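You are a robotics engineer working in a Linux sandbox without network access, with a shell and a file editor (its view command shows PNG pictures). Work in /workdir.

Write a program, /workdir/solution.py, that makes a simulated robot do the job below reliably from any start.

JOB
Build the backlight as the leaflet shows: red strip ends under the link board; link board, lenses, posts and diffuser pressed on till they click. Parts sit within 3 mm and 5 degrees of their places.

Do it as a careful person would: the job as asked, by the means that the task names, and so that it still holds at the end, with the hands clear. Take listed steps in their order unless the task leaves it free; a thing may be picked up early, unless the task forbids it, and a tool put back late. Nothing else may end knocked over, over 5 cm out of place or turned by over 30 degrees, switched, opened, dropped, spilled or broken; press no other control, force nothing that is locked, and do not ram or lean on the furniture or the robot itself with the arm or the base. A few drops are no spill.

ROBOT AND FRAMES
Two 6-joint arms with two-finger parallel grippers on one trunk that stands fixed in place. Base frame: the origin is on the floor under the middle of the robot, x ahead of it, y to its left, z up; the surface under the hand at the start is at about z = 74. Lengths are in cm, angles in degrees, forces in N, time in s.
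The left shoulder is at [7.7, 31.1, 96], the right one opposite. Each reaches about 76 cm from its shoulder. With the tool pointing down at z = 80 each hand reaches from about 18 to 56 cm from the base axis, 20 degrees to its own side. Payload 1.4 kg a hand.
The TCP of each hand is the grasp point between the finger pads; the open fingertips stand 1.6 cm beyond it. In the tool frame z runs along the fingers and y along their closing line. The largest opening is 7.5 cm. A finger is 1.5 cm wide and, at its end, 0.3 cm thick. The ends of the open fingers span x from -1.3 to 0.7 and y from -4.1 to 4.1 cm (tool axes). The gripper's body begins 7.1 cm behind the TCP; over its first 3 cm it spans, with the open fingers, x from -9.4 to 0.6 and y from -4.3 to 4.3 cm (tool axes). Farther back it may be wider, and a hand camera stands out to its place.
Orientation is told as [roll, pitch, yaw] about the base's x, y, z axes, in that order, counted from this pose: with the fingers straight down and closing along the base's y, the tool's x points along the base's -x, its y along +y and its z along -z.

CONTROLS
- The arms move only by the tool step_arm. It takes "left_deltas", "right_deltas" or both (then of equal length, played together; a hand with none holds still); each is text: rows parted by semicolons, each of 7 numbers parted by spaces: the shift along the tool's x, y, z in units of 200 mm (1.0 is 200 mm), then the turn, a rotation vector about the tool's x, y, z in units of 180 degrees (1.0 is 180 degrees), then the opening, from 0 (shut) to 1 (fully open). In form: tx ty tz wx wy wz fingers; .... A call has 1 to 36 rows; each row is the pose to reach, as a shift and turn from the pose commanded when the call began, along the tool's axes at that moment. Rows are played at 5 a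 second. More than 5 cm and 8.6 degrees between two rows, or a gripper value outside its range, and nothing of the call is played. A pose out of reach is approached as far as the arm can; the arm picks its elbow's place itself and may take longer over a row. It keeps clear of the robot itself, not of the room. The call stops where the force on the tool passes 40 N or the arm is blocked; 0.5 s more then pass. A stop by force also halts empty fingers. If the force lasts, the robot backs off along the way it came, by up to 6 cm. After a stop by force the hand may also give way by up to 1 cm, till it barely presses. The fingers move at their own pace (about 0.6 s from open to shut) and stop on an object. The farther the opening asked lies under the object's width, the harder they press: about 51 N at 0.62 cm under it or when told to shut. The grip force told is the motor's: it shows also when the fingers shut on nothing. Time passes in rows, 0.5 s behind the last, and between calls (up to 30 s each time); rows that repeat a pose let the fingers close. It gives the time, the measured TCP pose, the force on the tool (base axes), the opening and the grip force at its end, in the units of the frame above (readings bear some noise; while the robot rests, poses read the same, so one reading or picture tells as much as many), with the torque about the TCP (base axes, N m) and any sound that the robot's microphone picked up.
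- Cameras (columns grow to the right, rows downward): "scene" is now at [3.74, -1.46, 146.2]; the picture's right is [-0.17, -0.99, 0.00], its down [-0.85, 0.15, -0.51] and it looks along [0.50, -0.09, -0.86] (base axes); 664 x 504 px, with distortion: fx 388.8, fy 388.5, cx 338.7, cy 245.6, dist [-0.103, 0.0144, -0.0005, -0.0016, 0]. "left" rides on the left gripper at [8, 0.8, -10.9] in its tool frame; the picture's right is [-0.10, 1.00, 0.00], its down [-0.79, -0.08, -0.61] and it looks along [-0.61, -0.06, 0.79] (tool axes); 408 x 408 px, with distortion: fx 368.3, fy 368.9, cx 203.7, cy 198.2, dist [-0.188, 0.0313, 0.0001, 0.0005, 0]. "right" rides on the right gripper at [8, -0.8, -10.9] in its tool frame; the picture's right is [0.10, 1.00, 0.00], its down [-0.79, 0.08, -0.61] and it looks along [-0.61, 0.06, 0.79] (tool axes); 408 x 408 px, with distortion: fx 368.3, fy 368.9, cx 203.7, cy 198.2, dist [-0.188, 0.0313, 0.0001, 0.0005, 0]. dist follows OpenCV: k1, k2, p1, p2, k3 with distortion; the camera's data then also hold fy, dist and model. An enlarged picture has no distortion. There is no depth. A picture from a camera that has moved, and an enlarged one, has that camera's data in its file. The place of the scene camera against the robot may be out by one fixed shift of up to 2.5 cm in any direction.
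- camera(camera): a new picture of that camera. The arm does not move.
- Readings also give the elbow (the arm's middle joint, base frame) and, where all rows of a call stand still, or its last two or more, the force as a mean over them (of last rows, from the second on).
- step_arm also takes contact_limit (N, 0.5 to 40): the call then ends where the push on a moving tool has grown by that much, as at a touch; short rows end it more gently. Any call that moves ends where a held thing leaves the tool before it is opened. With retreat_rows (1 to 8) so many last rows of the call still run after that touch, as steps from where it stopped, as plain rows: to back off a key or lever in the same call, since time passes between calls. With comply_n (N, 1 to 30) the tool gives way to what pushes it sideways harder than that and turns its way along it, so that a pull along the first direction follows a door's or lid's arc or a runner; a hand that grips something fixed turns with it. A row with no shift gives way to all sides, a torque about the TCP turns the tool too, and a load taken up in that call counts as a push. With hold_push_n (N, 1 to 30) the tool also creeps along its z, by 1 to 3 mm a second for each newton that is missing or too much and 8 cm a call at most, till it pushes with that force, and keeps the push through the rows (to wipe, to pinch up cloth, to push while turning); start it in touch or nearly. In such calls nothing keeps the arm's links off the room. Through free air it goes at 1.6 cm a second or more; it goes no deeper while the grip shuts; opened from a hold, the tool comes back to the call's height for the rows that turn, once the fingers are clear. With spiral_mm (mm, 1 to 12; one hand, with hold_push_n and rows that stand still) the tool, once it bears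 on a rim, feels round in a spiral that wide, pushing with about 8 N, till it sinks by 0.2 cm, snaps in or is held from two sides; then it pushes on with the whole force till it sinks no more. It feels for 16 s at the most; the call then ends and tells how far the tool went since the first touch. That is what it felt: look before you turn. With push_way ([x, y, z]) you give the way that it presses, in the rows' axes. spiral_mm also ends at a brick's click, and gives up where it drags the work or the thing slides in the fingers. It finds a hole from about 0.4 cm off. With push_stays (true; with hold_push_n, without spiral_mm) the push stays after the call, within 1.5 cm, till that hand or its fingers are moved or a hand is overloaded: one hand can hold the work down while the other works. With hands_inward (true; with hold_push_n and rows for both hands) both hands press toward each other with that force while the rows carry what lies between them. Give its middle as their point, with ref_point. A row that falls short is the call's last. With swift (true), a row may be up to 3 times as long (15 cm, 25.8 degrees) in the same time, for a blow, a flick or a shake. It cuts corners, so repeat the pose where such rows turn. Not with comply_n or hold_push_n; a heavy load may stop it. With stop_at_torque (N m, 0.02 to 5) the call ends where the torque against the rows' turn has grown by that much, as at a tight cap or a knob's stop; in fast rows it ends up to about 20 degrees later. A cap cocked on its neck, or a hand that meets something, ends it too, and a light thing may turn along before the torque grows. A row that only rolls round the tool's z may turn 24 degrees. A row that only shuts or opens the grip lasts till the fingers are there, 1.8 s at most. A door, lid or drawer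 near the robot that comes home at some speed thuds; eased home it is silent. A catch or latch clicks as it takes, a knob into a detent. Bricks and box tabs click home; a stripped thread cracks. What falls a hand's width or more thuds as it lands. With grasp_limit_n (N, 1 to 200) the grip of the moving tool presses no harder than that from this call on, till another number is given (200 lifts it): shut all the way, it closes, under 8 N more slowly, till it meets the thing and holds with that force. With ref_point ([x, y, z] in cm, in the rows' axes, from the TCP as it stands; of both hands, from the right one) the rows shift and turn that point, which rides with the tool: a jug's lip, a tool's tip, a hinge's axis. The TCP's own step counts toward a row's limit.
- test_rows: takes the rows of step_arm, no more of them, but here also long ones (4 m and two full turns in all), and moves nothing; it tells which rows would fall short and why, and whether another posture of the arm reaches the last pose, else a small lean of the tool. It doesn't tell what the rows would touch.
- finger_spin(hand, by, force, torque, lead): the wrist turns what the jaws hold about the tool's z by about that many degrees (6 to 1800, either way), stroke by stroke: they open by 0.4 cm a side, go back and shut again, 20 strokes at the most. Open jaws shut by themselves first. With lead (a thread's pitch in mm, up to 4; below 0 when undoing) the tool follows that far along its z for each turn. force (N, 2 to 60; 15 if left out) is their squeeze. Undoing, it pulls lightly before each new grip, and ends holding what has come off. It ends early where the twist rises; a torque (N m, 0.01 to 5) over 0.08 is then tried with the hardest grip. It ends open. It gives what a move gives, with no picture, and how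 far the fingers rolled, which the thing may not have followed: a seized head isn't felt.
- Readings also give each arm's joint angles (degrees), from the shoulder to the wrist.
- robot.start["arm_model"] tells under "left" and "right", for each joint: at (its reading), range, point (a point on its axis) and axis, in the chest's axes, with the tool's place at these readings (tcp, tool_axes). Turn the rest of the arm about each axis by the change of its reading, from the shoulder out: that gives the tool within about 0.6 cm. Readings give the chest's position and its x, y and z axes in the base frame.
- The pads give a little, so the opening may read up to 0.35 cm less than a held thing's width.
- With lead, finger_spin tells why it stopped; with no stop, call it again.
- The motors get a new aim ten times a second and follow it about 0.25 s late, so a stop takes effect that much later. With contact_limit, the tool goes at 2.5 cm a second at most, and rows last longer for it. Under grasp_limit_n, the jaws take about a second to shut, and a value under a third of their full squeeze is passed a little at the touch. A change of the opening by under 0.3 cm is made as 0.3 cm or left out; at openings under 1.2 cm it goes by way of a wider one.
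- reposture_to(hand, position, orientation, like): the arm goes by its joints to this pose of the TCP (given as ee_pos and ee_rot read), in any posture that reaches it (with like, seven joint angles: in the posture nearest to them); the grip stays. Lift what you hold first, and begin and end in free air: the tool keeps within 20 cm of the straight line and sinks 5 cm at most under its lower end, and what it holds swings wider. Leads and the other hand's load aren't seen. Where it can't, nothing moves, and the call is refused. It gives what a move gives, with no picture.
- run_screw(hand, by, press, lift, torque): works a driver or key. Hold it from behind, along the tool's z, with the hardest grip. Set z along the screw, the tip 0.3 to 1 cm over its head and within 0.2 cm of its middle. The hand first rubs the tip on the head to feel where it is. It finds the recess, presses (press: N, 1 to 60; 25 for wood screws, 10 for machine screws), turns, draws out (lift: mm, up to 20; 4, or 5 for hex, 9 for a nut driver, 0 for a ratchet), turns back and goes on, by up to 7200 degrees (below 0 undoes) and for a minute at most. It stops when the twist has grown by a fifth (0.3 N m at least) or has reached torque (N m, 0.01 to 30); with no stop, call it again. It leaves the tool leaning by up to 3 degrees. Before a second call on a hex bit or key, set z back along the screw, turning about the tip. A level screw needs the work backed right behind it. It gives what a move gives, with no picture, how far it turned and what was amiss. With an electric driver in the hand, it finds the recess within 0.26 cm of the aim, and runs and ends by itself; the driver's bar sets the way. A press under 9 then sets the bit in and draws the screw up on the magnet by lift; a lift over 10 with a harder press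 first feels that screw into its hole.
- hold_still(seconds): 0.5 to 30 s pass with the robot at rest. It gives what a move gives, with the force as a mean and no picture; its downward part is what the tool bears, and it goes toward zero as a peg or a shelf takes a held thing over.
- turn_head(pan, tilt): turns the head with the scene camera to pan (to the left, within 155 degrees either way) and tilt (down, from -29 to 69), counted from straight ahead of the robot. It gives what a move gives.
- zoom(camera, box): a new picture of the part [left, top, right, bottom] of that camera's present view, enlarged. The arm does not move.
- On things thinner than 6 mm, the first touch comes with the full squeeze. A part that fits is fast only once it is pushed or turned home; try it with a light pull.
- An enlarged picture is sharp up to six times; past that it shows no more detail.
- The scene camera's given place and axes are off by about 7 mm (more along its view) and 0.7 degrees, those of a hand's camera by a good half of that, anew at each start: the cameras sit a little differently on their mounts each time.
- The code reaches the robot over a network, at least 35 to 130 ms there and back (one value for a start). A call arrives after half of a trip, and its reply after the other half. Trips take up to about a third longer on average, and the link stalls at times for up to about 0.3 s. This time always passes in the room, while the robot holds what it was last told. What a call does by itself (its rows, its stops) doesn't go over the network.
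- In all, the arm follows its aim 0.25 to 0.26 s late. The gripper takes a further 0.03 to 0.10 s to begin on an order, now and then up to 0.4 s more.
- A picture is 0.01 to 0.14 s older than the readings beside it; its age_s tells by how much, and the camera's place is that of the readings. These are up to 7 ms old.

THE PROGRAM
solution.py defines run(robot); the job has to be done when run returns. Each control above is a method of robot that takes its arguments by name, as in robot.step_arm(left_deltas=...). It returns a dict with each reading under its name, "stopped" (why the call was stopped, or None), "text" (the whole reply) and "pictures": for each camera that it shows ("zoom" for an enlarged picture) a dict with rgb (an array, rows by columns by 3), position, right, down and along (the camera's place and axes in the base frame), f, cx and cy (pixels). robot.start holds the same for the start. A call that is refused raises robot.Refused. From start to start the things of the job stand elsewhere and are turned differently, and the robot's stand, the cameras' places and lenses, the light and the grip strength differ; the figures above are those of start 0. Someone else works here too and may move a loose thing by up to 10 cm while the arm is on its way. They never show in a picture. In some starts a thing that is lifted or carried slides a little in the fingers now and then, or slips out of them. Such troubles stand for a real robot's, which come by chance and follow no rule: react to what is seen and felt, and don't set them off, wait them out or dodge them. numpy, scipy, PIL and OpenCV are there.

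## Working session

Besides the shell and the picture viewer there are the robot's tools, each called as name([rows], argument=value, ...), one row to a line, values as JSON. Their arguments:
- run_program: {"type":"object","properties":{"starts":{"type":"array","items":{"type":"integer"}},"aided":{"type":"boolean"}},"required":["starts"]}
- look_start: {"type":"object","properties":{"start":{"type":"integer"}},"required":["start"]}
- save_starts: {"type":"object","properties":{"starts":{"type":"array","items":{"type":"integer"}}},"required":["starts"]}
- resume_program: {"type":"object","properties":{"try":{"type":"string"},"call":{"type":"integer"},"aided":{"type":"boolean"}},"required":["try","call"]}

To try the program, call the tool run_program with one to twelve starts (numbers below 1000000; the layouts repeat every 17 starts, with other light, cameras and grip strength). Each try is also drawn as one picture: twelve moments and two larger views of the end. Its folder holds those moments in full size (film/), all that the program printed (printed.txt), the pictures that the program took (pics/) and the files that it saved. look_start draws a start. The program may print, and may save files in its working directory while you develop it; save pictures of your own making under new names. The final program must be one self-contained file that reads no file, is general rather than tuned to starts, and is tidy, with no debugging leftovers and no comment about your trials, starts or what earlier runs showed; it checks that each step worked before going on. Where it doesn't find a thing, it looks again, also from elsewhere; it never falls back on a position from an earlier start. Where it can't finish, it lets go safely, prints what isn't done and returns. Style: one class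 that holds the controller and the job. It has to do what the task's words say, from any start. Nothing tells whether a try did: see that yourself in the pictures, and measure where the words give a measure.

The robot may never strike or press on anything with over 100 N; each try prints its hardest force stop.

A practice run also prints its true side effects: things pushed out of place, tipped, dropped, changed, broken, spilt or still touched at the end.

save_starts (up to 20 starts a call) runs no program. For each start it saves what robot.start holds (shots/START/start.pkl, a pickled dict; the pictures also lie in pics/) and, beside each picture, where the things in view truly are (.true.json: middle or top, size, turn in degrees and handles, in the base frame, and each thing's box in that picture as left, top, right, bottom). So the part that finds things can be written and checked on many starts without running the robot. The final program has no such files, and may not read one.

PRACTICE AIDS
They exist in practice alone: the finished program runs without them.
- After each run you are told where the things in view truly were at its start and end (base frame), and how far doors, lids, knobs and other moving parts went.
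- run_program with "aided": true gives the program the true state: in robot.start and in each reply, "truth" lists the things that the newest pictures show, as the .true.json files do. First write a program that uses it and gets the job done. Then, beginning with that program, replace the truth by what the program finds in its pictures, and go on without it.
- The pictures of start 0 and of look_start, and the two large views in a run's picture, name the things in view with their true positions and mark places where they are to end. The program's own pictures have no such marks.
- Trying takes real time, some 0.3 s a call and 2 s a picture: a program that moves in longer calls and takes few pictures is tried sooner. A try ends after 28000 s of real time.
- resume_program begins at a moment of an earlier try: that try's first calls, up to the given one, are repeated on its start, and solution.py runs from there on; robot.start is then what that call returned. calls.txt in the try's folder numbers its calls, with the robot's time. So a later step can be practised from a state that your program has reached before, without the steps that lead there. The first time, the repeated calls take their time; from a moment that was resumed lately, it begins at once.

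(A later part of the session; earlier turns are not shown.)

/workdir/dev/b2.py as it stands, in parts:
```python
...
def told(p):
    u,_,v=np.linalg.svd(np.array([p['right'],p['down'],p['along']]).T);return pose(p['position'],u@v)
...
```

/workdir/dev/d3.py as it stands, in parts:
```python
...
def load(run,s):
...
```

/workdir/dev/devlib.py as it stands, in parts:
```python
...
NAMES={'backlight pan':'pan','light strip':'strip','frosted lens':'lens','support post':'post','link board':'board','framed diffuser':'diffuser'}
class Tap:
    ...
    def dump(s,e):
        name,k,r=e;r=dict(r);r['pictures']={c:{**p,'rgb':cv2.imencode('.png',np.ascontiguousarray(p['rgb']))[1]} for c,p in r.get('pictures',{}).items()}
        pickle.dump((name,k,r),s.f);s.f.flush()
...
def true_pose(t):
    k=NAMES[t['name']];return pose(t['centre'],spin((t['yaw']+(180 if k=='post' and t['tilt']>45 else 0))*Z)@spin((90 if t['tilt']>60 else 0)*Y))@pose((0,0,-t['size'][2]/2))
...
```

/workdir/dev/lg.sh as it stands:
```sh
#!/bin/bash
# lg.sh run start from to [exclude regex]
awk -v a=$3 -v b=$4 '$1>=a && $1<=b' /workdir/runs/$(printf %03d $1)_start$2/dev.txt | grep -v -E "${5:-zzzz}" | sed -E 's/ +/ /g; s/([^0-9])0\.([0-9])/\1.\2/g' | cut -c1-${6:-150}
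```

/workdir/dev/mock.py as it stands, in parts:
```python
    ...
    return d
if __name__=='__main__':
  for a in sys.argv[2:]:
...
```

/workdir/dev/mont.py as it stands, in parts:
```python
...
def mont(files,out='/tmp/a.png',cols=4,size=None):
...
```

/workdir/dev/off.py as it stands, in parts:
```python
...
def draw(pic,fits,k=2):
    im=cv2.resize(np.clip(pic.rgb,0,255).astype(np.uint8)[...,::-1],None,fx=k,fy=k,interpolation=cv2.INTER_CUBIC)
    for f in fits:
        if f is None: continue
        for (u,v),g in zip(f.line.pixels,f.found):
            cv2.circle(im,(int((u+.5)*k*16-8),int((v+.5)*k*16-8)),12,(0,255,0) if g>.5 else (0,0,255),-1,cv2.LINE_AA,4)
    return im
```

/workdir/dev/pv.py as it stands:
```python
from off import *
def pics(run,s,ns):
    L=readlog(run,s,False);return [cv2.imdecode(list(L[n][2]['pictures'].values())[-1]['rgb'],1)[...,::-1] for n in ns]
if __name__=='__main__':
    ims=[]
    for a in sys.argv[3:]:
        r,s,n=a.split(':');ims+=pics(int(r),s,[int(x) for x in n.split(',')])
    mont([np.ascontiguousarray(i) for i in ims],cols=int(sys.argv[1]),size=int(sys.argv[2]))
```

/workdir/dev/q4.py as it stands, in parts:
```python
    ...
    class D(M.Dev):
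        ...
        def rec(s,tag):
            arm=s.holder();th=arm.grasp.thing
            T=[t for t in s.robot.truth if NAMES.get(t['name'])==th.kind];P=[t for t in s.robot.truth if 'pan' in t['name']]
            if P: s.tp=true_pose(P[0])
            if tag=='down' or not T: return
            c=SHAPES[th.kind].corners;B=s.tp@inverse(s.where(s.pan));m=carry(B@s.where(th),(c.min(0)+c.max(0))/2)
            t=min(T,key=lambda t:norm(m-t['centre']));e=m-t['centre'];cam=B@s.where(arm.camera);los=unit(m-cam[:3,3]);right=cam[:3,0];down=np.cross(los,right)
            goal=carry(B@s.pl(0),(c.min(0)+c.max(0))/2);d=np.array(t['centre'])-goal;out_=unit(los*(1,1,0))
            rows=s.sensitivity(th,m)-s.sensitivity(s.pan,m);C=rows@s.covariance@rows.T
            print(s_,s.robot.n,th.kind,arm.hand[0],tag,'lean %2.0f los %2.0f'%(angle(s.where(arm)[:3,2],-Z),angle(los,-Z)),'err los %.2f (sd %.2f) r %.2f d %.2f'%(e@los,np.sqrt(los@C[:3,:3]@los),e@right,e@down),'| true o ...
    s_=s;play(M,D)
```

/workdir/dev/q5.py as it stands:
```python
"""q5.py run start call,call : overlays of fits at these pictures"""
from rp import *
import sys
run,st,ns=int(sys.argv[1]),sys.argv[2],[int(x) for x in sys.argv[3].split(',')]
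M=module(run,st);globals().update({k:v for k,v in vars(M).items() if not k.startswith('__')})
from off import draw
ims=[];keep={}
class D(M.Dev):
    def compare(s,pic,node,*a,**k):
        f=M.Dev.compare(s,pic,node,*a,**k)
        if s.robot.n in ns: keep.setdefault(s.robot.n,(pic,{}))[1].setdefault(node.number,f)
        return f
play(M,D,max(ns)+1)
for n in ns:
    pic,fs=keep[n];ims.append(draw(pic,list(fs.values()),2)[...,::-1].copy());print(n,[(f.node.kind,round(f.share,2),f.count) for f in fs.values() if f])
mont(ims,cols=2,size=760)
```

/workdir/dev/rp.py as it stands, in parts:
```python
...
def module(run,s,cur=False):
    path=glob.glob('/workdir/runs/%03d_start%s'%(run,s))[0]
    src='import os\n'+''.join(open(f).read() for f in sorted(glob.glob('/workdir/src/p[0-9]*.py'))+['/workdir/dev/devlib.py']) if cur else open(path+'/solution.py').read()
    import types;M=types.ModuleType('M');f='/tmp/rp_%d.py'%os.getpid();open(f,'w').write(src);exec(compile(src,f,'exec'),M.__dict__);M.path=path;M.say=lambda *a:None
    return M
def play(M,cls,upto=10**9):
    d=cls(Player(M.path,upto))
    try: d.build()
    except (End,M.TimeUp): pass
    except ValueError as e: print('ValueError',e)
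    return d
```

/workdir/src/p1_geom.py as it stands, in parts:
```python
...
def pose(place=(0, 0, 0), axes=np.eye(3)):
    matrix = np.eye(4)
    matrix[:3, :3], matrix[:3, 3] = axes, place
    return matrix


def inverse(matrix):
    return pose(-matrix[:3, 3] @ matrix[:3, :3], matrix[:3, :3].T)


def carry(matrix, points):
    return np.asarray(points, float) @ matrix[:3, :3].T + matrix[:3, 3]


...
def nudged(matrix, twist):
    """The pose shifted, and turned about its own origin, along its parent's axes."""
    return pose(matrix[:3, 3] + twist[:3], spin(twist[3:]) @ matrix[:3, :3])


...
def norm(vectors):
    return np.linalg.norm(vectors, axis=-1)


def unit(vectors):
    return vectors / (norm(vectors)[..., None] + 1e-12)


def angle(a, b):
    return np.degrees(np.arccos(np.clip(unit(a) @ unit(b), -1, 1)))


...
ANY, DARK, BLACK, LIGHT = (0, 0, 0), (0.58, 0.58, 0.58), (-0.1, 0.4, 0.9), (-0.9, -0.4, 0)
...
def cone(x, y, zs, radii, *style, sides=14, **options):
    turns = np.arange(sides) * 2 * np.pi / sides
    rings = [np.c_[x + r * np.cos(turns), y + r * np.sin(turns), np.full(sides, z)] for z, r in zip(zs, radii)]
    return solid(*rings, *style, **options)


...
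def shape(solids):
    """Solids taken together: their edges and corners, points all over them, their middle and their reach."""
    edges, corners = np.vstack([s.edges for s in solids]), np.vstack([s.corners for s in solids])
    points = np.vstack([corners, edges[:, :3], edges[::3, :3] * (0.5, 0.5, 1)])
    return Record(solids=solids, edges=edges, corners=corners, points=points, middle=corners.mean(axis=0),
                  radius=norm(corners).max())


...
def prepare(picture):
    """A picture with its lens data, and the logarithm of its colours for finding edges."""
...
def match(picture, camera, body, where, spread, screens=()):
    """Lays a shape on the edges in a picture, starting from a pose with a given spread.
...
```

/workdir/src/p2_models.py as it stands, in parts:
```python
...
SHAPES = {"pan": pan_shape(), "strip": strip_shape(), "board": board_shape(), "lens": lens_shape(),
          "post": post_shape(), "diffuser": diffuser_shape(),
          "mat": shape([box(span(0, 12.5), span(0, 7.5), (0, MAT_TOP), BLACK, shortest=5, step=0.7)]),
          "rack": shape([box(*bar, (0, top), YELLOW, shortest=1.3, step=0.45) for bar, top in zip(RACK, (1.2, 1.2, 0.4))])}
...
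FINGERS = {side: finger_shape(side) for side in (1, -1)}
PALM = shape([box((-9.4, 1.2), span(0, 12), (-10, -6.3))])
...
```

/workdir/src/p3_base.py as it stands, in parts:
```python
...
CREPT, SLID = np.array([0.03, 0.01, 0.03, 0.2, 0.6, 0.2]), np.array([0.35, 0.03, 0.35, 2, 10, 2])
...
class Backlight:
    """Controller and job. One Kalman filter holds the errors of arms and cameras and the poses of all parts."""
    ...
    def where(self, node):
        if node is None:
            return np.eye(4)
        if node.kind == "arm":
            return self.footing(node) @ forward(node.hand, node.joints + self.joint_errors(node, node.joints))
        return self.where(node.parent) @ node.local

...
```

```bash
cd /workdir/dev; cat > q10.py <<'EOF'
import re,sys,numpy as np,collections
G=collections.defaultdict(list)
for f in sys.argv[1:]:
  for l in open(f):
    w=l.split()
    if len(w)>20 and w[4]=='hover': G[(w[2],w[0],w[3])].append([float(w[6]),float(w[8]),float(w[11]),float(w[13][:-1]),float(w[15]),float(w[17])])
for k in sorted(G):
    a=np.array(G[k]);print(k,len(a),'lean %2.0f los %2.0f'%tuple(a.mean(0)[:2]),'los',' '.join('%.2f'%x for x in a[:,2][:9]),'| sd %.2f r %.2f±%.2f d %.2f±%.2f'%(a[:,3].mean(),a[:,4].mean(),a[:,4].std(),a[:,5].mean(),a[:,5].std()))
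EOF
python3 q10.py /tmp/q4a.txt /tmp/q4b.txt; grep -h seen /tmp/q4a.txt /tmp/q4b.txt | sed 's/err los.*|//; s/true off//' | sed -E 's/ +/ /g' | cut -c1-90 | paste - - | head -40
```

```text
('board', '17', 'r') 3 lean 10 los 29 los -0.14 -0.02 -0.07 | sd 0.03 r -0.01±0.04 d 0.00±0.03
('board', '18', 'l') 1 lean 12 los 23 los -0.07 | sd 0.03 r -0.05±0.00 d -0.02±0.00
('board', '20', 'r') 2 lean  6 los 38 los -0.01 -0.05 | sd 0.03 r 0.08±0.00 d 0.02±0.01
('board', '22', 'l') 1 lean  7 los 41 los -0.24 | sd 0.05 r 0.01±0.00 d 0.01±0.00
('board', '26', 'r') 1 lean  1 los 35 los -0.04 | sd 0.04 r 0.14±0.00 d -0.01±0.00
('lens', '18', 'l') 7 lean 20 los 54 los -0.09 0.01 -0.00 -0.12 -0.07 0.09 -0.05 | sd 0.07 r 0.02±0.04 d -0.02±0.04
('lens', '18', 'r') 3 lean 20 los 52 los -0.26 -0.22 -0.02 | sd 0.07 r 0.06±0.03 d 0.04±0.02
('lens', '20', 'l') 6 lean 24 los 56 los -0.09 0.03 -0.07 0.00 0.10 -0.24 | sd 0.07 r -0.03±0.06 d 0.04±0.03
('lens', '20', 'r') 3 lean 33 los 65 los -0.26 -0.00 -0.15 | sd 0.07 r -0.02±0.03 d 0.09±0.02
('lens', '22', 'l') 4 lean 16 los 49 los 0.11 -0.00 0.12 0.01 | sd 0.07 r 0.02±0.04 d 0.06±0.04
('lens', '22', 'r') 4 lean 12 los 43 los -0.08 -0.13 -0.06 0.08 | sd 0.07 r 0.00±0.06 d 0.04±0.05
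('lens', '26', 'r') 2 lean 12 los 46 los -0.06 -0.07 | sd 0.07 r 0.11±0.02 d -0.01±0.01
('post', '18', 'r') 7 lean 23 los 23 los 0.51 0.83 1.35 1.29 1.57 -0.02 0.21 | sd 0.12 r 0.16±0.06 d -0.37±0.27
('post', '22', 'l') 1 lean  8 los 42 los 0.04 | sd 0.10 r -0.10±0.00 d 0.01±0.00
('post', '22', 'r') 3 lean 11 los 38 los -0.55 1.12 3.69 | sd 0.11 r 0.38±0.47 d -0.94±1.03
('strip', '17', 'l') 1 lean 24 los 63 los -0.13 | sd 0.03 r -0.07±0.00 d 0.07±0.00
('strip', '17', 'r') 2 lean  1 los 42 los -0.11 -0.09 | sd 0.03 r 0.01±0.04 d 0.04±0.01
('strip', '18', 'l') 2 lean 16 los 44 los -0.14 0.02 | sd 0.04 r 0.01±0.02 d 0.01±0.03
('strip', '20', 'l') 1 lean 15 los  8 los -0.29 | sd 0.05 r 0.07±0.00 d 0.01±0.00
('strip', '20', 'r') 1 lean 13 los 51 los -0.14 | sd 0.03 r -0.07±0.00 d 0.13±0.00
('strip', '22', 'l') 2 lean  6 los 46 los -0.23 -0.13 | sd 0.04 r -0.03±0.02 d 0.09±0.01
('strip', '22', 'r') 1 lean  4 los  3 los -0.03 | sd 0.06 r -0.02±0.00 d -0.10±0.00
('strip', '26', 'r') 3 lean  3 los 33 los -0.21 -0.12 -0.05 | sd 0.04 r 0.07±0.04 d 0.02±0.05
('strip', '30', 'r') 4 lean  2 los 30 los -0.14 -0.19 0.00 -0.13 | sd 0.05 r -0.02±0.05 d 0.04±0.02
18 49 strip l seen lean 13 los 48 out 0.20 side -0.05 z 0.57 tilt 0	18 84 strip l seen lean 19 los 41 out -0.07 side 0.03 z 0.07 tilt 1
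18 138 board l seen lean 12 los 23 out 0.04 side 0.06 z 0.16 tilt 1	18 166 lens l seen lean 1 los 35 out -0.04 side 0.01 z 0.11 tilt 1
18 192 lens l seen lean 12 los 47 out 0.11 side 0.04 z 0.12 tilt 1	18 223 lens r seen lean 18 los 50 out 0.55 side -0.15 z 0.31 tilt 1
18 235 lens r seen lean 18 los 50 out 0.31 side -0.18 z 0.21 tilt 1	18 263 lens r seen lean 24 los 56 out -0.03 side 0.00 z 0.11 tilt 1
18 289 lens l seen lean 19 los 53 out -0.04 side 0.08 z 0.12 tilt 1	18 317 lens l seen lean 19 los 53 out 0.47 side -0.11 z 0.31 tilt 1
18 333 lens l seen lean 18 los 52 out -0.00 side -0.03 z 0.22 tilt 2	18 360 lens l seen lean 33 los 66 out -0.08 side -0.06 z 0.11 tilt 0
18 393 lens l seen lean 36 los 69 out 0.02 side -0.09 z 0.31 tilt 2	18 441 post r seen lean 10 los 24 out -0.33 side -0.06 z 0.63 tilt 10
18 462 post r seen lean 29 los 5 out 0.33 side -0.51 z 1.23 tilt 29	18 482 post r seen lean 28 los 11 out -0.01 side -0.46 z 1.33 tilt 28
18 502 post r seen lean 27 los 11 out 0.02 side -0.45 z 1.13 tilt 28	18 522 post r seen lean 29 los 5 out 0.05 side -0.69 z 1.53 tilt 29
18 560 post r seen lean 14 los 48 out -0.04 side -0.16 z 0.23 tilt 6	18 669 post r seen lean 21 los 54 out -0.25 side -0.28 z 0.33 tilt 13
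30 53 strip r seen lean 0 los 35 out 0.06 side 0.29 z 0.47 tilt 0	30 85 strip r seen lean 1 los 24 out 0.01 side 0.41 z 0.57 tilt 1
30 123 strip r seen lean 4 los 51 out 0.10 side -0.17 z 0.57 tilt 4	30 173 strip r seen lean 1 los 11 out 0.08 side -0.35 z 0.47 tilt 1
17 54 strip l seen lean 24 los 62 out -0.00 side 0.04 z -0.03 tilt 0	17 108 strip r seen lean 1 los 37 out 0.17 side 0.10 z 0.47 tilt 0
17 144 strip r seen lean 1 los 46 out 0.17 side 0.10 z 0.57 tilt 0	17 226 board r seen lean 6 los 41 out 0.17 side -0.35 z 0.46 tilt 0
17 260 board r seen lean 12 los 23 out 0.34 side 0.07 z 0.46 tilt 1	17 272 board r seen lean 12 los 22 out 0.23 side -0.02 z 0.46 tilt 1
20 55 strip r seen lean 13 los 50 out -0.01 side 0.08 z -0.03 tilt 0	20 110 strip l seen lean 15 los 8 out 0.04 side -0.06 z -0.03 tilt 1
20 169 board r seen lean 6 los 38 out 0.19 side -0.31 z 0.46 tilt 1	20 189 board r seen lean 5 los 37 out -0.04 side -0.09 z 0.16 tilt 1
20 220 lens r seen lean 22 los 55 out 0.04 side -0.06 z 0.11 tilt 4	20 262 lens l seen lean 37 los 68 out 0.05 side -0.14 z 0.11 tilt 1
20 295 lens r seen lean 37 los 69 out 0.07 side -0.03 z 0.11 tilt 1	20 322 lens r seen lean 38 los 69 out 0.12 side -0.04 z 0.11 tilt 1
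20 378 lens l seen lean 12 los 45 out -0.01 side 0.00 z 0.11 tilt 1	20 410 lens l seen lean 20 los 51 out -0.03 side -0.03 z 0.31 tilt 1
20 465 lens l seen lean 25 los 57 out 0.10 side 0.10 z 0.11 tilt 0	20 477 lens l seen lean 24 los 56 out -0.07 side -0.06 z 0.11 tilt 2
20 506 lens l seen lean 23 los 57 out 0.09 side 0.05 z 0.11 tilt 3	22 51 strip l seen lean 12 los 51 out 0.32 side 0.11 z 0.47 tilt 2
22 86 strip r seen lean 4 los 3 out -0.11 side -0.07 z 0.07 tilt 1	22 147 strip l seen lean 1 los 40 out -0.03 side 0.01 z -0.03 tilt 0
22 180 board l seen lean 7 los 40 out 0.01 side -0.03 z 0.16 tilt 1	22 241 lens r seen lean 4 los 38 out -0.04 side -0.09 z 0.11 tilt 1
22 302 lens r seen lean 0 los 32 out -0.03 side -0.09 z 0.11 tilt 1	22 338 lens r seen lean 12 los 42 out -0.17 side -0.03 z 0.11 tilt 1
22 423 lens l seen lean 31 los 63 out -0.04 side 0.09 z 0.11 tilt 1	22 448 lens l seen lean 1 los 34 out -0.12 side 0.10 z 0.11 tilt 1
22 476 lens l seen lean 19 los 51 out 0.08 side 0.07 z 0.11 tilt 1	22 508 lens l seen lean 13 los 45 out -0.18 side -0.03 z 0.11 tilt 1
22 535 lens r seen lean 25 los 56 out 0.14 side 0.07 z 0.11 tilt 1	22 582 post l seen lean 7 los 45 out -0.05 side 0.08 z 0.13 tilt 4
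22 658 post r seen lean 4 los 31 out 1.93 side -0.91 z 0.53 tilt 8	22 686 post r seen lean 12 los 23 out -0.59 side 0.12 z 0.83 tilt 15
22 728 post r seen lean 20 los 54 out -3.08 side 0.38 z 1.93 tilt 17	26 53 strip r seen lean 6 los 40 out 0.12 side -0.12 z -0.03 tilt 1
26 104 strip r seen lean 1 los 34 out 0.01 side -0.31 z 0.47 tilt 0	26 137 strip r seen lean 1 los 23 out 0.03 side -0.01 z -0.03 tilt 0
26 174 board r seen lean 1 los 35 out 0.00 side -0.13 z 0.16 tilt 1	26 203 lens r seen lean 1 los 35 out 0.27 side -0.09 z 0.31 tilt 0
26 413 lens r seen lean 24 los 58 out 0.47 side -0.13 z 1.12 tilt 0	
```

```bash
cd /workdir/dev; bash lg.sh 15 22 195 246 "guess|blot|peak|seat |hold " 150 | awk '/true/{t=$5" "$6" "$7; next} {print $0, (/miss|down/? "T"t:"")}' | head -40; echo; bash lg.sh 15 26 195 275 "guess|blot|peak|seat |hold " 150 | awk '/true/{t=$5" "$6" "$7; next} {print $0, (/miss|down/? "T"t:"")}' | head -50
```

```text
200 263 at grasp [.20 .07 -.00 .20 -1.54 -.02] 
201 263 target err [-.00 -.13 .07] tilt 0/0 
202 265 width 1.66 [-.20 -.15 -.01 1.33 -.93 -1.09] 
204 266 holding .61 None 
210 273 miss .81 [-.62 -.35 .00 -.52 .58 .21] T[.01 .00 .04]
213 276 miss 1.11 [-.56 -.40 .00 -.51 .61 .13] T[.05 .09 .08]
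215 278 miss 1.10 [-.57 -.41 .00 -.41 .58 .14] T[.03 -.02 .03]
217 279 miss 1.08 [-.46 -.61 .00 -1.07 .39 .00] T[.01 -.02 .03]
219 280 miss 1.07 [-.04 -.18 .00 .05 -.45 -.13] T[.03 .06 .01]
221 282 miss 1.07 [-.17 -.22 .00 .02 -.12 -.05] T[.07 .05 .00]
223 283 miss 1.09 [-.39 .01 .00 .07 -.02 .40] T[.03 .11 .01]
224 285 NOTE the lens can't be lined up 
226 288 holding 5.18 None 
232 294 miss .89 [-.61 -.07 .00 -.33 .40 .47] T[-.00 .02 .03]
235 297 miss 1.62 [-.48 -.43 .00 -.51 .72 -.19] T[.05 -.02 .06]
237 299 miss .78 [-.13 -.16 .00 .12 -.19 -.10] T[.04 -.07 .02]
239 300 miss .80 [.08 -.01 .00 .40 -.60 -.10] T[-.10 -.01 .03]
240 302 down [-.07 -.06 .18 -.67 .68 -.02] T[-.10 -.01 .03]
241 302 seen down [-.07 -.05 .20 -.54 .83 -.07] T[-.05 .04 .06]
242 304 push 8.00 (-1.20 -.40 8.90) 0 
243 306 HEARD snap 
243 306 push 14.00 (-1.00 .00 15.50) 1 
246 311 ==== SEAT 4 lens 
246 311 pick lens right [26.23 1.74 74.00] .48 1.04 1.80 [.02 .01 1.77] .33 False 

197 275 miss .70 [.11 -.07 .00 -.03 -.20 -.02] T[-.10 .06 .05]
199 276 miss .31 [.04 .10 .00 .41 -.24 .01] T[-.09 .02 .04]
201 278 miss .31 [-.08 .03 .00 .21 -.12 .02] T[-.04 .14 .07]
202 279 down [.25 -.02 .32 -.07 -.40 -.11] T[-.04 .14 .07]
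203 279 seen down [.28 .02 .33 .04 -.49 -.08] T[-.04 -.02 .00]
204 282 push 8.00 (.60 .70 10.80) 0 
205 283 push 14.00 (-1.10 .40 15.90) 0 
206 286 push 20.00 (.90 .40 22.90) 0 
207 288 NOTE the lens did not click 
209 290 NOTE the right arm stopped: stopped in row 5 (right hand): the held thing left the tool; the commanded pose is now the measured one 
209 290 holding 5.18 None 
212 294 NOTE the lens has left the fingers 
221 301 obs False lens 107 [26.98 13.78 74.00] .75 47 s0 
221 301 SURVEY moved False {'lens': 1} 
221 301 pick lens right [48.03 .68 74.64] .97 1.85 1.80 [-.12 -.06 1.87] 14.63 False 
230 316 at grasp [-.15 -.04 -.08 .00 .30 -.00] 
231 316 target err [-.20 .06 .09] tilt 1/0 
232 318 width 1.68 [.12 .16 -.03 -.59 .32 -.98] 
234 320 holding .89 None 
240 326 miss 1.03 [.00 .02 .00 .11 -.49 .10] T[-.16 .10 .05]
242 327 miss 1.04 [-.00 .02 .00 .12 -.51 .03] T[-.13 .10 .07]
243 328 HEARD snap 
244 328 miss .95 [-.08 .02 .00 .12 -.29 .03] T[-.08 .08 .09]
246 330 miss .95 [-.08 .01 .00 .10 -.24 .03] T[-.11 .09 .07]
248 331 miss .95 [-.09 .01 .00 .03 .02 -.02] T[-.11 .09 .05]
250 332 miss .94 [-.10 .01 .00 -.01 .04 -.00] T[-.10 .08 .05]
252 334 miss .94 [-.10 .00 .00 -.01 -.07 .02] T[-.09 .12 .07]
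253 335 NOTE the lens can't be lined up 
255 339 holding 1.33 None 
261 346 miss .98 [.10 .02 .00 .84 -.25 -.13] T[-.05 .00 .12]
263 348 obs True pan 11 [44.53 -23.65 73.98] .89 56 s12 
263 348 miss .91 [.07 -.04 .00 .56 -.20 -.11] T[-.12 .05 -.01]
265 349 miss .92 [.06 -.04 .00 .34 -.19 .07] T[-.07 .06 .03]
267 351 miss .93 [.06 -.04 .00 .37 -.19 .08] T[-.05 .06 .05]
269 352 miss .92 [.05 -.04 .00 -.07 -.23 .09] T[-.15 .07 .04]
271 354 miss .94 [.04 -.02 .00 .01 -.22 .09] T[-.12 .01 .07]
273 355 miss .93 [.04 -.03 .00 .08 -.21 .08] T[-.13 .03 .07]
274 356 NOTE the lens can't be lined up 
```

```bash
cd /workdir/dev; bash lg.sh 15 18 397 470 "guess|blot|peak|seat |stopped" 130 | awk '/true/{print "     T",$5,$6,$7,$8,$9; next} {print $0}' | paste -sd' ' | sed -E 's/ ([0-9]{3} [0-9]{3} (hold|pick|at|NOTE|put|push|holding|width|down))/\n\1/g' | sed -E 's/ +/ /g' | cut -c1-190 | head -50; python3 pv.py 4 380 15:18:429,431,433,435,439,441,449,452
```

```text
397 496 ==== SEAT 11 post
397 496 pick post left [37.27 26.12 74.69] 2.54 20.04 1.30 [-1.14 .16 .93] 30.00 False
404 506 at grasp [-.03 -.08 -.04 .30 .10 -.57] 405 506 target err [-.24 .02 .21] tilt 89/90
406 508 width 1.20 [.08 -.02 .06 -1.14 -.34 -.04]
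408 509 hold ((.71 60 1) (.74 66 4)) [.04 -.04 .08 -.39 .39 .30] T [-.18 .01 .12] tilt 90/90
408 509 holding inf (9.09 9.90 0 [42.00 -18.00 74.00])
410 516 hold () [-.00 -.00 .00 .00 .00 -.00] T [-.06 .04 .12] tilt 19/19
414 522 put [.09 -.03 .15 -.27 -.49 .17]
417 525 pick post right [42.06 -17.92 74.00] .28 .83 1.30 [.01 .02 1.77] .21 False
425 539 at grasp [-.06 -.06 .05 -.05 .22 .09] 426 539 target err [.01 -.01 .10] tilt 0/0
427 540 width 1.20 [.07 -.02 -.07 -.00 .21 .69]
429 542 hold ((.55 72 13) (.51 86 12)) [.07 .16 -.07 5.29 -.74 .15] T [-.05 .09 -.00] tilt 6/0
429 542 holding .64 None
431 544 hold ((.56 73 0) (.56 72 0)) [-.00 .00 .01 .09 .21 .09] T [-.16 .13 .07] tilt 1/5
433 547 hold ((.51 72 1) (.60 76 7)) [-.06 -.12 .60 -3.12 -8.36 -.35] T [.07 .11 -.55] tilt 10/5
435 550 hold ((.64 75 8) (.51 78 3)) [-.07 .04 .02 .06 .05 -.32] T [-.11 .04 -.51] tilt 1/8 435 550 miss .43 [-.22 -.24 .00 -.55 .29 -.14]
437 551 hold ((.64 75 2) (.53 79 1)) [-.02 .02 .02 -.09 -.07 -.01] T [-.01 .11 -.58] tilt 1/8 437 551 miss .44 [-.24 -.24 .00 -.40 .21 -.21]
439 552 hold ((.60 75 1) (.57 77 3)) [.01 .01 -.00 -.07 -.45 .13] T [-.04 .13 -.55] tilt 1/9 439 552 miss .49 [.03 -.04 .00 .13 .00 -.11]
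440 554 down [-.24 -.12 .08 -.36 .39 .11]
441 554 hold ((.63 74 1) (.64 75 0)) [-.03 .00 -.01 -.07 .70 -.28] T [-.00 .16 -.54] tilt 1/10 441 554 seen down [-.19 -.08 .10 -.53 .97 .42]
442 556 push 8.00 (-1.90 -1.40 9.60) 0
443 558 push 14.00 (2.00 1.00 16.50) 0
444 560 push 20.00 (1.00 .90 23.30) 0
445 562 push 26.00 (.20 -.30 28.40) 0
446 564 push 32.00 (-.60 .30 .50) 0
447 565 NOTE the post did not click
449 568 holding 1.54 None
452 572 hold ((.63 77 5)) [.61 -.05 .52 -1.09 -20.18 -1.06] T [-.11 -.33 -1.02] tilt 20/9
452 572 NOTE the post has turned in the fingers
454 576 holding 4.02 None
456 581 hold ((.59 69 1) (.57 77 0)) [-.00 -.01 -.01 .07 -.35 -.32] T [-.47 .47 -.90] tilt 1/28
458 584 hold () [.00 .00 -.00 -.02 -.01 -.01] T [-.32 .50 -.72] tilt 1/28
460 585 hold ((.54 69 2)) [-.02 -.02 .06 -.27 -.46 .09] T [-.32 .53 -.81] tilt 1/29 460 585 miss .28 [.04 .01 .00 .42 .46 -.04]
461 587 down [.08 .06 .37 -.04 -.62 -.45]
462 587 hold ((.54 69 0)) [-.00 -.00 .00 .07 -.02 -.12] T [-.33 .52 -.87] tilt 1/29 462 587 seen down [.10 .06 .36 -.07 -.68 -.29]
463 589 push 8.00 (-1.10 1.90 10.40) 0
464 591 push 14.00 (-1.40 2.20 17.20) 0
465 593 push 20.00 (.40 1.50 23.20) 0
466 595 push 26.00 (-.20 -.30 28.90) 0
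467 597 push 32.00 (1.50 1.00 34.40) 0
468 598 push 35.30 (1.40 1.20 2.70) 0
469 600 NOTE the post did not clickTraceback (most recent call last):
  File "/workdir/dev/pv.py", line 7, in <module>
    r,s,n=a.split(':');ims+=pics(int(r),s,[int(x) for x in n.split(',')])
                            ~~~~^^^^^^^^^^^^^^^^^^^^^^^^^^^^^^^^^^^^^^^^^
  File "/workdir/dev/pv.py", line 3, in pics
    L=readlog(run,s,False);return [cv2.imdecode(list(L[n][2]['pictures'].values())[-1]['rgb'],1)[...,::-1] for n in ns]
                                                ~~~~~~~~~~~~~~~~~~~~~~~~~~~~~~~~~~^^^^
IndexError: list index out of range
```

View /tmp/a.png

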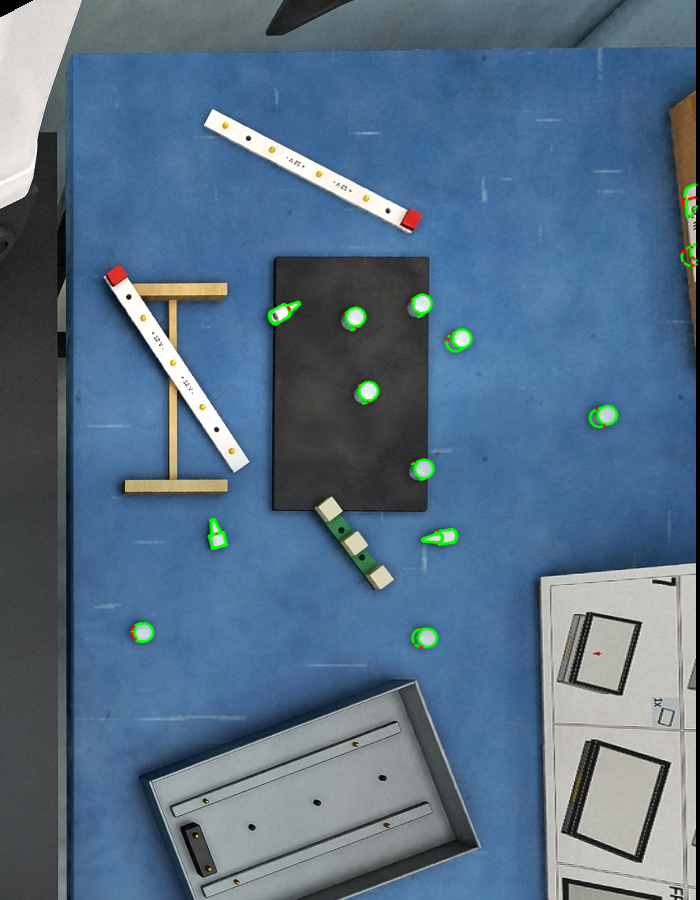

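```bash
cd /workdir/dev; sed -i 's/ims.append(draw(pic,list(fs.values()),2)\[...,::-1\].copy())/ims.append(draw(pic,list(fs.values()),2)[...,::-1].copy())/; s/mont(ims,cols=2,size=760)/mont([i[...,::1] for i in ims],cols=3,size=640)/' q5.py; sed -n 1,12p mont.py; timeout 500 python3 q5.py 15 18 408,426,429,433,439,452
```

```text
import sys,glob,numpy as np,cv2
def mont(files,out='/tmp/a.png',cols=4,size=None):
    ims=[cv2.imread(f) if isinstance(f,str) else f for f in files]
    if size: ims=[cv2.resize(i,None,fx=size/max(i.shape[:2]),fy=size/max(i.shape[:2]),interpolation=cv2.INTER_AREA if size<max(i.shape[:2]) else cv2.INTER_CUBIC) for i in ims]
    H=max(i.shape[0] for i in ims);W=max(i.shape[1] for i in ims)
    rows=(len(ims)+cols-1)//cols
    M=np.zeros((rows*H,cols*W,3),np.uint8)
    for k,i in enumerate(ims):
        y,x=k//cols*H,k%cols*W
        M[y:y+i.shape[0],x:x+i.shape[1]]=i
        if isinstance(files[k],str): cv2.putText(M,files[k].split('/')[-1][:-4],(x+3,y+14),0,.45,(0,255,255),1)
    cv2.imwrite(out,M)
408 [('post', np.float64(0.71), 60)]
426 [('post', np.float64(0.8), 102)]
429 [('post', np.float64(0.55), 72)]
433 [('post', np.float64(0.51), 72), ('pan', np.float64(1.0), 40), ('strip', np.float64(1.0), 12), ('strip', np.float64(1.0), 17), ('lens', np.float64(1.0), 20), ('lens', np.float64(0.9), 31), ('lens', np.float64(0.97), 40), ('board', np.float64(0.52), 11)]
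439 [('post', np.float64(0.6), 75), ('pan', np.float64(0.96), 28), ('strip', np.float64(1.0), 15), ('strip', np.float64(0.83), 12), ('lens', np.float64(0.98), 23), ('lens', np.float64(0.9), 10), ('lens', np.float64(1.0), 30), ('board', np.float64(0.76), 16)]
452 [('post', np.float64(0.42), 76), ('pan', np.float64(0.93), 150), ('strip', np.float64(0.87), 70), ('strip', np.float64(0.98), 49), ('lens', np.float64(0.9), 43), ('lens', np.float64(0.89), 25), ('lens', np.float64(0.88), 39), ('board', np.float64(0.82), 114)]
```

View /tmp/a.png

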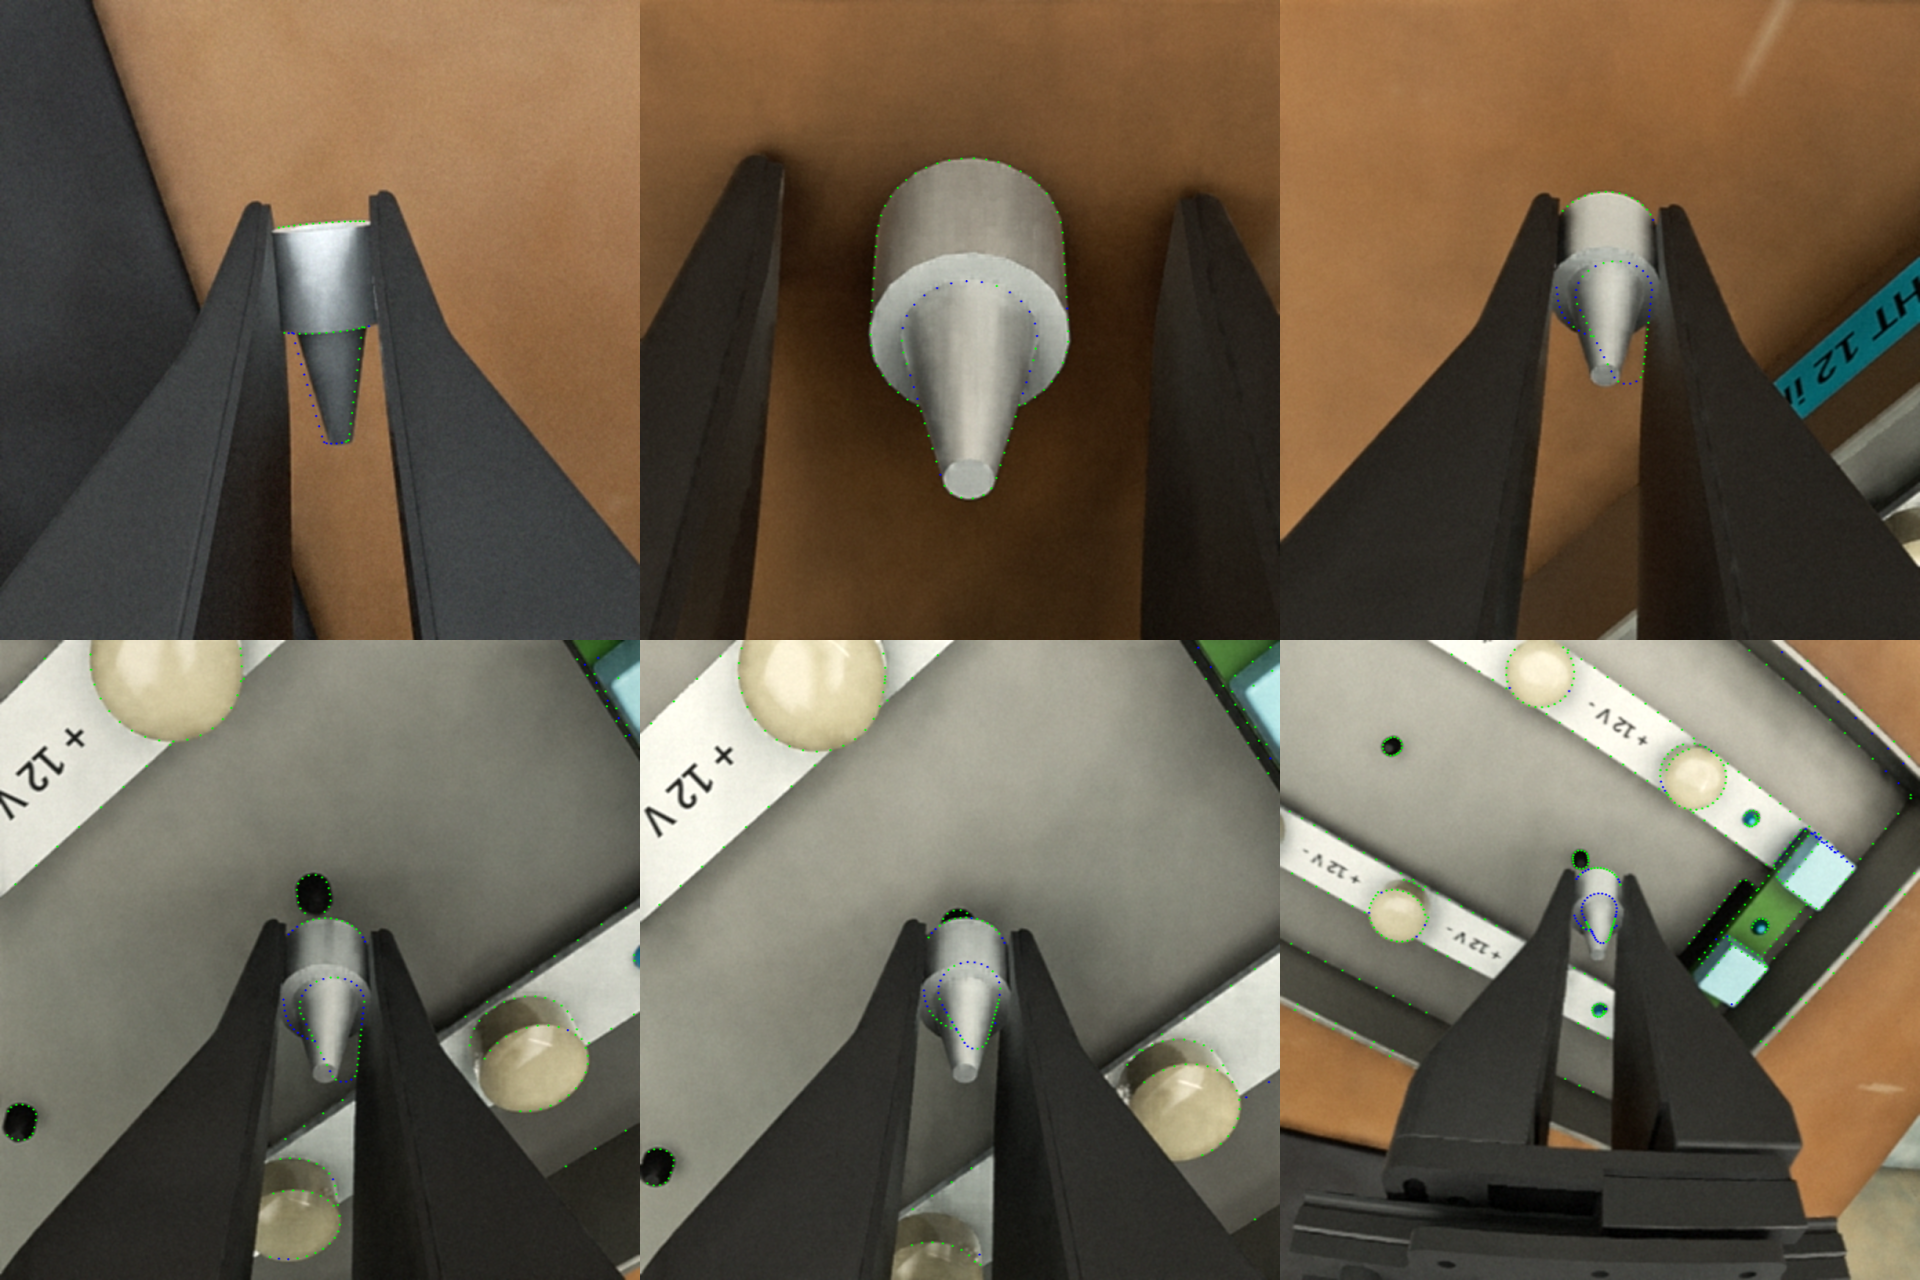

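```bash
cd /workdir/dev; sed -i 's/mont(\[i\[...,::1\] for i in ims\]/mont([i[...,::-1].copy() for i in ims]/' q5.py; cat > h1.py <<'EOF'
"""collects held-part pictures: h1.py run starts -> /tmp/held_run_start.pk"""
from rp import *
import sys,copy
run_=int(sys.argv[1])
for s_ in sys.argv[2].split(','):
    M=module(run_,s_);globals().update({k:v for k,v in vars(M).items() if not k.startswith('__')})
    out=[]
    class D(M.Dev):
        def log(s,*a): pass
        def check_hold(s,arm,pic):
            th=arm.grasp.thing
            if not hasattr(arm.grasp,'seq'): arm.grasp.seq=[];out.append((th.kind,s_,arm.hand,th.local.copy(),arm.grasp.seq))
            r=M.Backlight.check_hold(s,arm,pic)
            T=[t for t in s.robot.truth if NAMES.get(t['name'])==th.kind];P=[t for t in s.robot.truth if 'pan' in t['name']]
            if P: s.tp=true_pose(P[0])
            if not hasattr(s,'tp'): return r
            W=s.tp@inverse(s.where(s.pan))@s.where(arm);t=min(T,key=lambda t:norm(W[:3,3]-t['centre'])) if T else None
            arm.grasp.seq.append(dict(n=s.robot.n,pic=dict(rgb=cv2.imencode('.png',pic.rgb.astype(np.uint8))[1],position=pic.told[:3,3],right=pic.told[:3,0],down=pic.told[:3,1],along=pic.told[:3,2],f=pic.focal[0],fy=pic.focal[1],cx=pic.centre[0],cy=pic.centre[1],dist=pic.dist),
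                cam=arm.camera.local.copy(),W=W,true=t,width=s.reply[arm.hand+'_width'],old=th.local.copy(),near=norm((W[:3,3]-s.tp[:3,3])[:2])<16 and W[2,3]<80))
            return r
    play(M,D);pickle.dump(out,open('/tmp/held_%d_%s.pk'%(run_,s_),'wb'));print(s_,len(out))
EOF
(timeout 580 python3 h1.py 15 18,30,17,33 > /tmp/a.txt 2>&1 & timeout 580 python3 h1.py 15 20,22,26 > /tmp/b.txt 2>&1; wait); cat /tmp/a.txt /tmp/b.txt; ls -la /tmp/held*
```

```text
18 16
30 13
17 17
33 13
20 16
22 16
26 9
-rw-r--r-- 1 agent agent 15709203 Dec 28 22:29 /tmp/held_15_17.pk
-rw-r--r-- 1 agent agent 35773545 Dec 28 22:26 /tmp/held_15_18.pk
-rw-r--r-- 1 agent agent 23741471 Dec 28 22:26 /tmp/held_15_20.pk
-rw-r--r-- 1 agent agent 40773634 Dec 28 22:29 /tmp/held_15_22.pk
-rw-r--r-- 1 agent agent 28553289 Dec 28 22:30 /tmp/held_15_26.pk
-rw-r--r-- 1 agent agent 10397295 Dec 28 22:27 /tmp/held_15_30.pk
-rw-r--r-- 1 agent agent 13672731 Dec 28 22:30 /tmp/held_15_33.pk
```

```bash
cd /workdir/dev; cat > h2.py <<'EOF'
from off import *
DATA=[g for f in sorted(glob.glob('/tmp/held_*.pk')) for g in pickle.load(open(f,'rb')) if g[0]==sys.argv[1]]
def evaluate(body,prior=(0.1,0.05,0.1,1.5,1.5,1),show=(),verbose=False,least=.5,upto=99):
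    E=[];ims=[];c=body.corners;mid=(c.min(0)+c.max(0))/2
    for kind,st,hand,L,seq in DATA:
        P=np.diag(np.square(prior));row=[]
        for e in seq[:upto]:
            pic=prepare({**e['pic'],'rgb':cv2.imdecode(e['pic']['rgb'],1)});half=e['width']/2-.04
            scr=[(FINGERS[k],pose(k*half*Y)) for k in(1,-1)]+[(PALM,np.eye(4))];fits=[]
            for doubt in(CREPT,SLID):
                S=P+np.diag(doubt**2);f=match(pic,e['cam'],body,L,S+np.diag([.02]*3+[.1]*3)**2,scr)
                if f and f.count>=24: f.S=S;fits.append(f)
            sh=0
            if fits:
                f=max(fits,key=lambda f:f.share-.06*(f is not fits[0]));sh=f.share
                if (st,e['n']) in show: ims.append(draw(pic,[f],2))
                if sh>least: G=f.S@np.linalg.inv(np.eye(6)+f.information@f.S);L=nudged(L,G@f.pull);P=f.S-G@f.information@f.S
            if e['true']:
                W=e['W']@L;err=carry(W,mid)-e['true']['centre'];cam=e['W']@e['cam'];los=unit(carry(W,mid)-cam[:3,3])
                r=(sh,err@los,err@cam[:3,0],err@np.cross(los,cam[:3,0]),angle(W[:3,2],Z)-e['true']['tilt'])
                if e['near']: E.append(r)
                row.append('%.1f/%.1f/%.0f'%(sh,r[1] if e['near'] else 0,r[4]))
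        if verbose: print(st,seq[0]['n'],' '.join(row).replace('0.','.')[:230])
    E=np.array(E);print('n',len(E),'median',np.median(E,0),'mad',1.48*np.median(abs(E-np.median(E,0)),0),'bad %.2f'%np.mean(abs(E[:,1])>.3))
    if ims: mont(ims,cols=4,size=480)
    return E
def post(shade=ANY,cr=1.0,drop=True,r0=.45,r1=.16,tipcr=0.):
    a=cone(0,0,(0,1.22),(.65,.65),shade,sides=24,step=.15,creases=cr);b=cone(0,0,(1.22,2.7),(r0,r1),shade,step=.15,creases=tipcr)
    if drop: b.edges=b.edges[b.edges[:,2]>1.23]
    return shape([a,b])
if __name__=='__main__':
    evaluate(SHAPES['post'])
    evaluate(post(),verbose=True,show={('18',n) for n in(408,429,433,439,452,460,558)}|{('22',n) for n in(549,553,582,586,608,658,662)}|{('20',n) for n in(551,586)})
EOF
timeout 580 python3 h2.py post
```

```text
n 80 median [ 0.57  0.47  0.11 -0.32 -6.2 ] mad [ 0.06  0.34  0.15  0.36 16.45] bad 0.71
18 408 1.0/.0/-1 1.0/-.2/0
18 429 .9/.0/0 .8/.0/-0 1.0/-.1/0 1.0/-.3/1 1.0/-.2/1 .9/-.2/0 .9/-.2/0 .8/.0/1 .8/.0/0 .9/-.2/1 1.0/-.2/-0 .9/-.2/-0 .8/.0/-0 .9/-.2/0 .9/-.2/-0 1.0/-.2/-0 .9/-.1/-1 .7/.0/0 .9/-.2/0 .9/-.2/-0 .9/-.2/0 .9/-.2/-1 .8/.0/0 .9/-.2/0 .9/-.2/
18 552 1.0/.0/0 .8/.0/0 .9/-.2/-0 1.0/-.1/-0 .9/-.2/1 .9/.0/0 .9/-.2/-0 .9/-.2/-0 .9/-.3/0 .9/.0/-1 .9/.1/0 .9/.1/-0 1.0/.1/0 .9/.1/0 .8/.0/-0
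18 623 1.0/.0/0 .9/.0/1
18 646 1.0/.0/0 .9/.0/-0 1.0/-.2/0 1.0/-.2/0 1.0/-.1/-0 1.0/-.2/-0 1.0/-.2/0 1.0/-.2/-0 .9/-.2/-0 1.0/-.3/-0 .9/-.2/-0 1.0/.0/0
20 524 .8/.0/-0 .9/.0/1
20 549 1.0/.0/-1 1.0/.0/-1 1.0/.0/-1
20 584 .9/.0/1 .9/.0/1 .9/.0/0
22 551 1.0/.0/-1 .9/.0/-1 .9/.0/-1
22 574 1.0/.0/0 .9/.0/-0 .9/-.1/1 .9/-.0/0 .9/-.1/0 .8/.0/0 .9/.0/-1 .8/-.1/1 .9/-.1/0 1.0/-.1/1 1.0/-.1/1 1.0/-.1/1 .9/-.2/1 .9/-.2/1 .9/-.2/0 .8/.0/-0
22 632 .9/.0/-0 .9/-.1/0 .9/-.2/0 .9/.3/5 .8/-.6/0 .9/-.9/-1 .9/-.0/6 .9/-1.7/1 .9/-1.6/0 1.0/-1.6/-0 1.0/-1.5/-0 .9/.0/-1 .9/.0/0 .8/.0/1 .9/-.2/-0 .9/-.1/0 1.0/-.1/0 1.0/-.1/0 .9/-.1/-0 .9/.0/0 .9/-.2/0 .9/-.2/0 .9/-.2/-0 .9/-.2/-0 1.0
n 80 median [ 0.94 -0.16  0.05  0.    0.08] mad [0.03 0.07 0.06 0.05 0.45] bad 0.09
```

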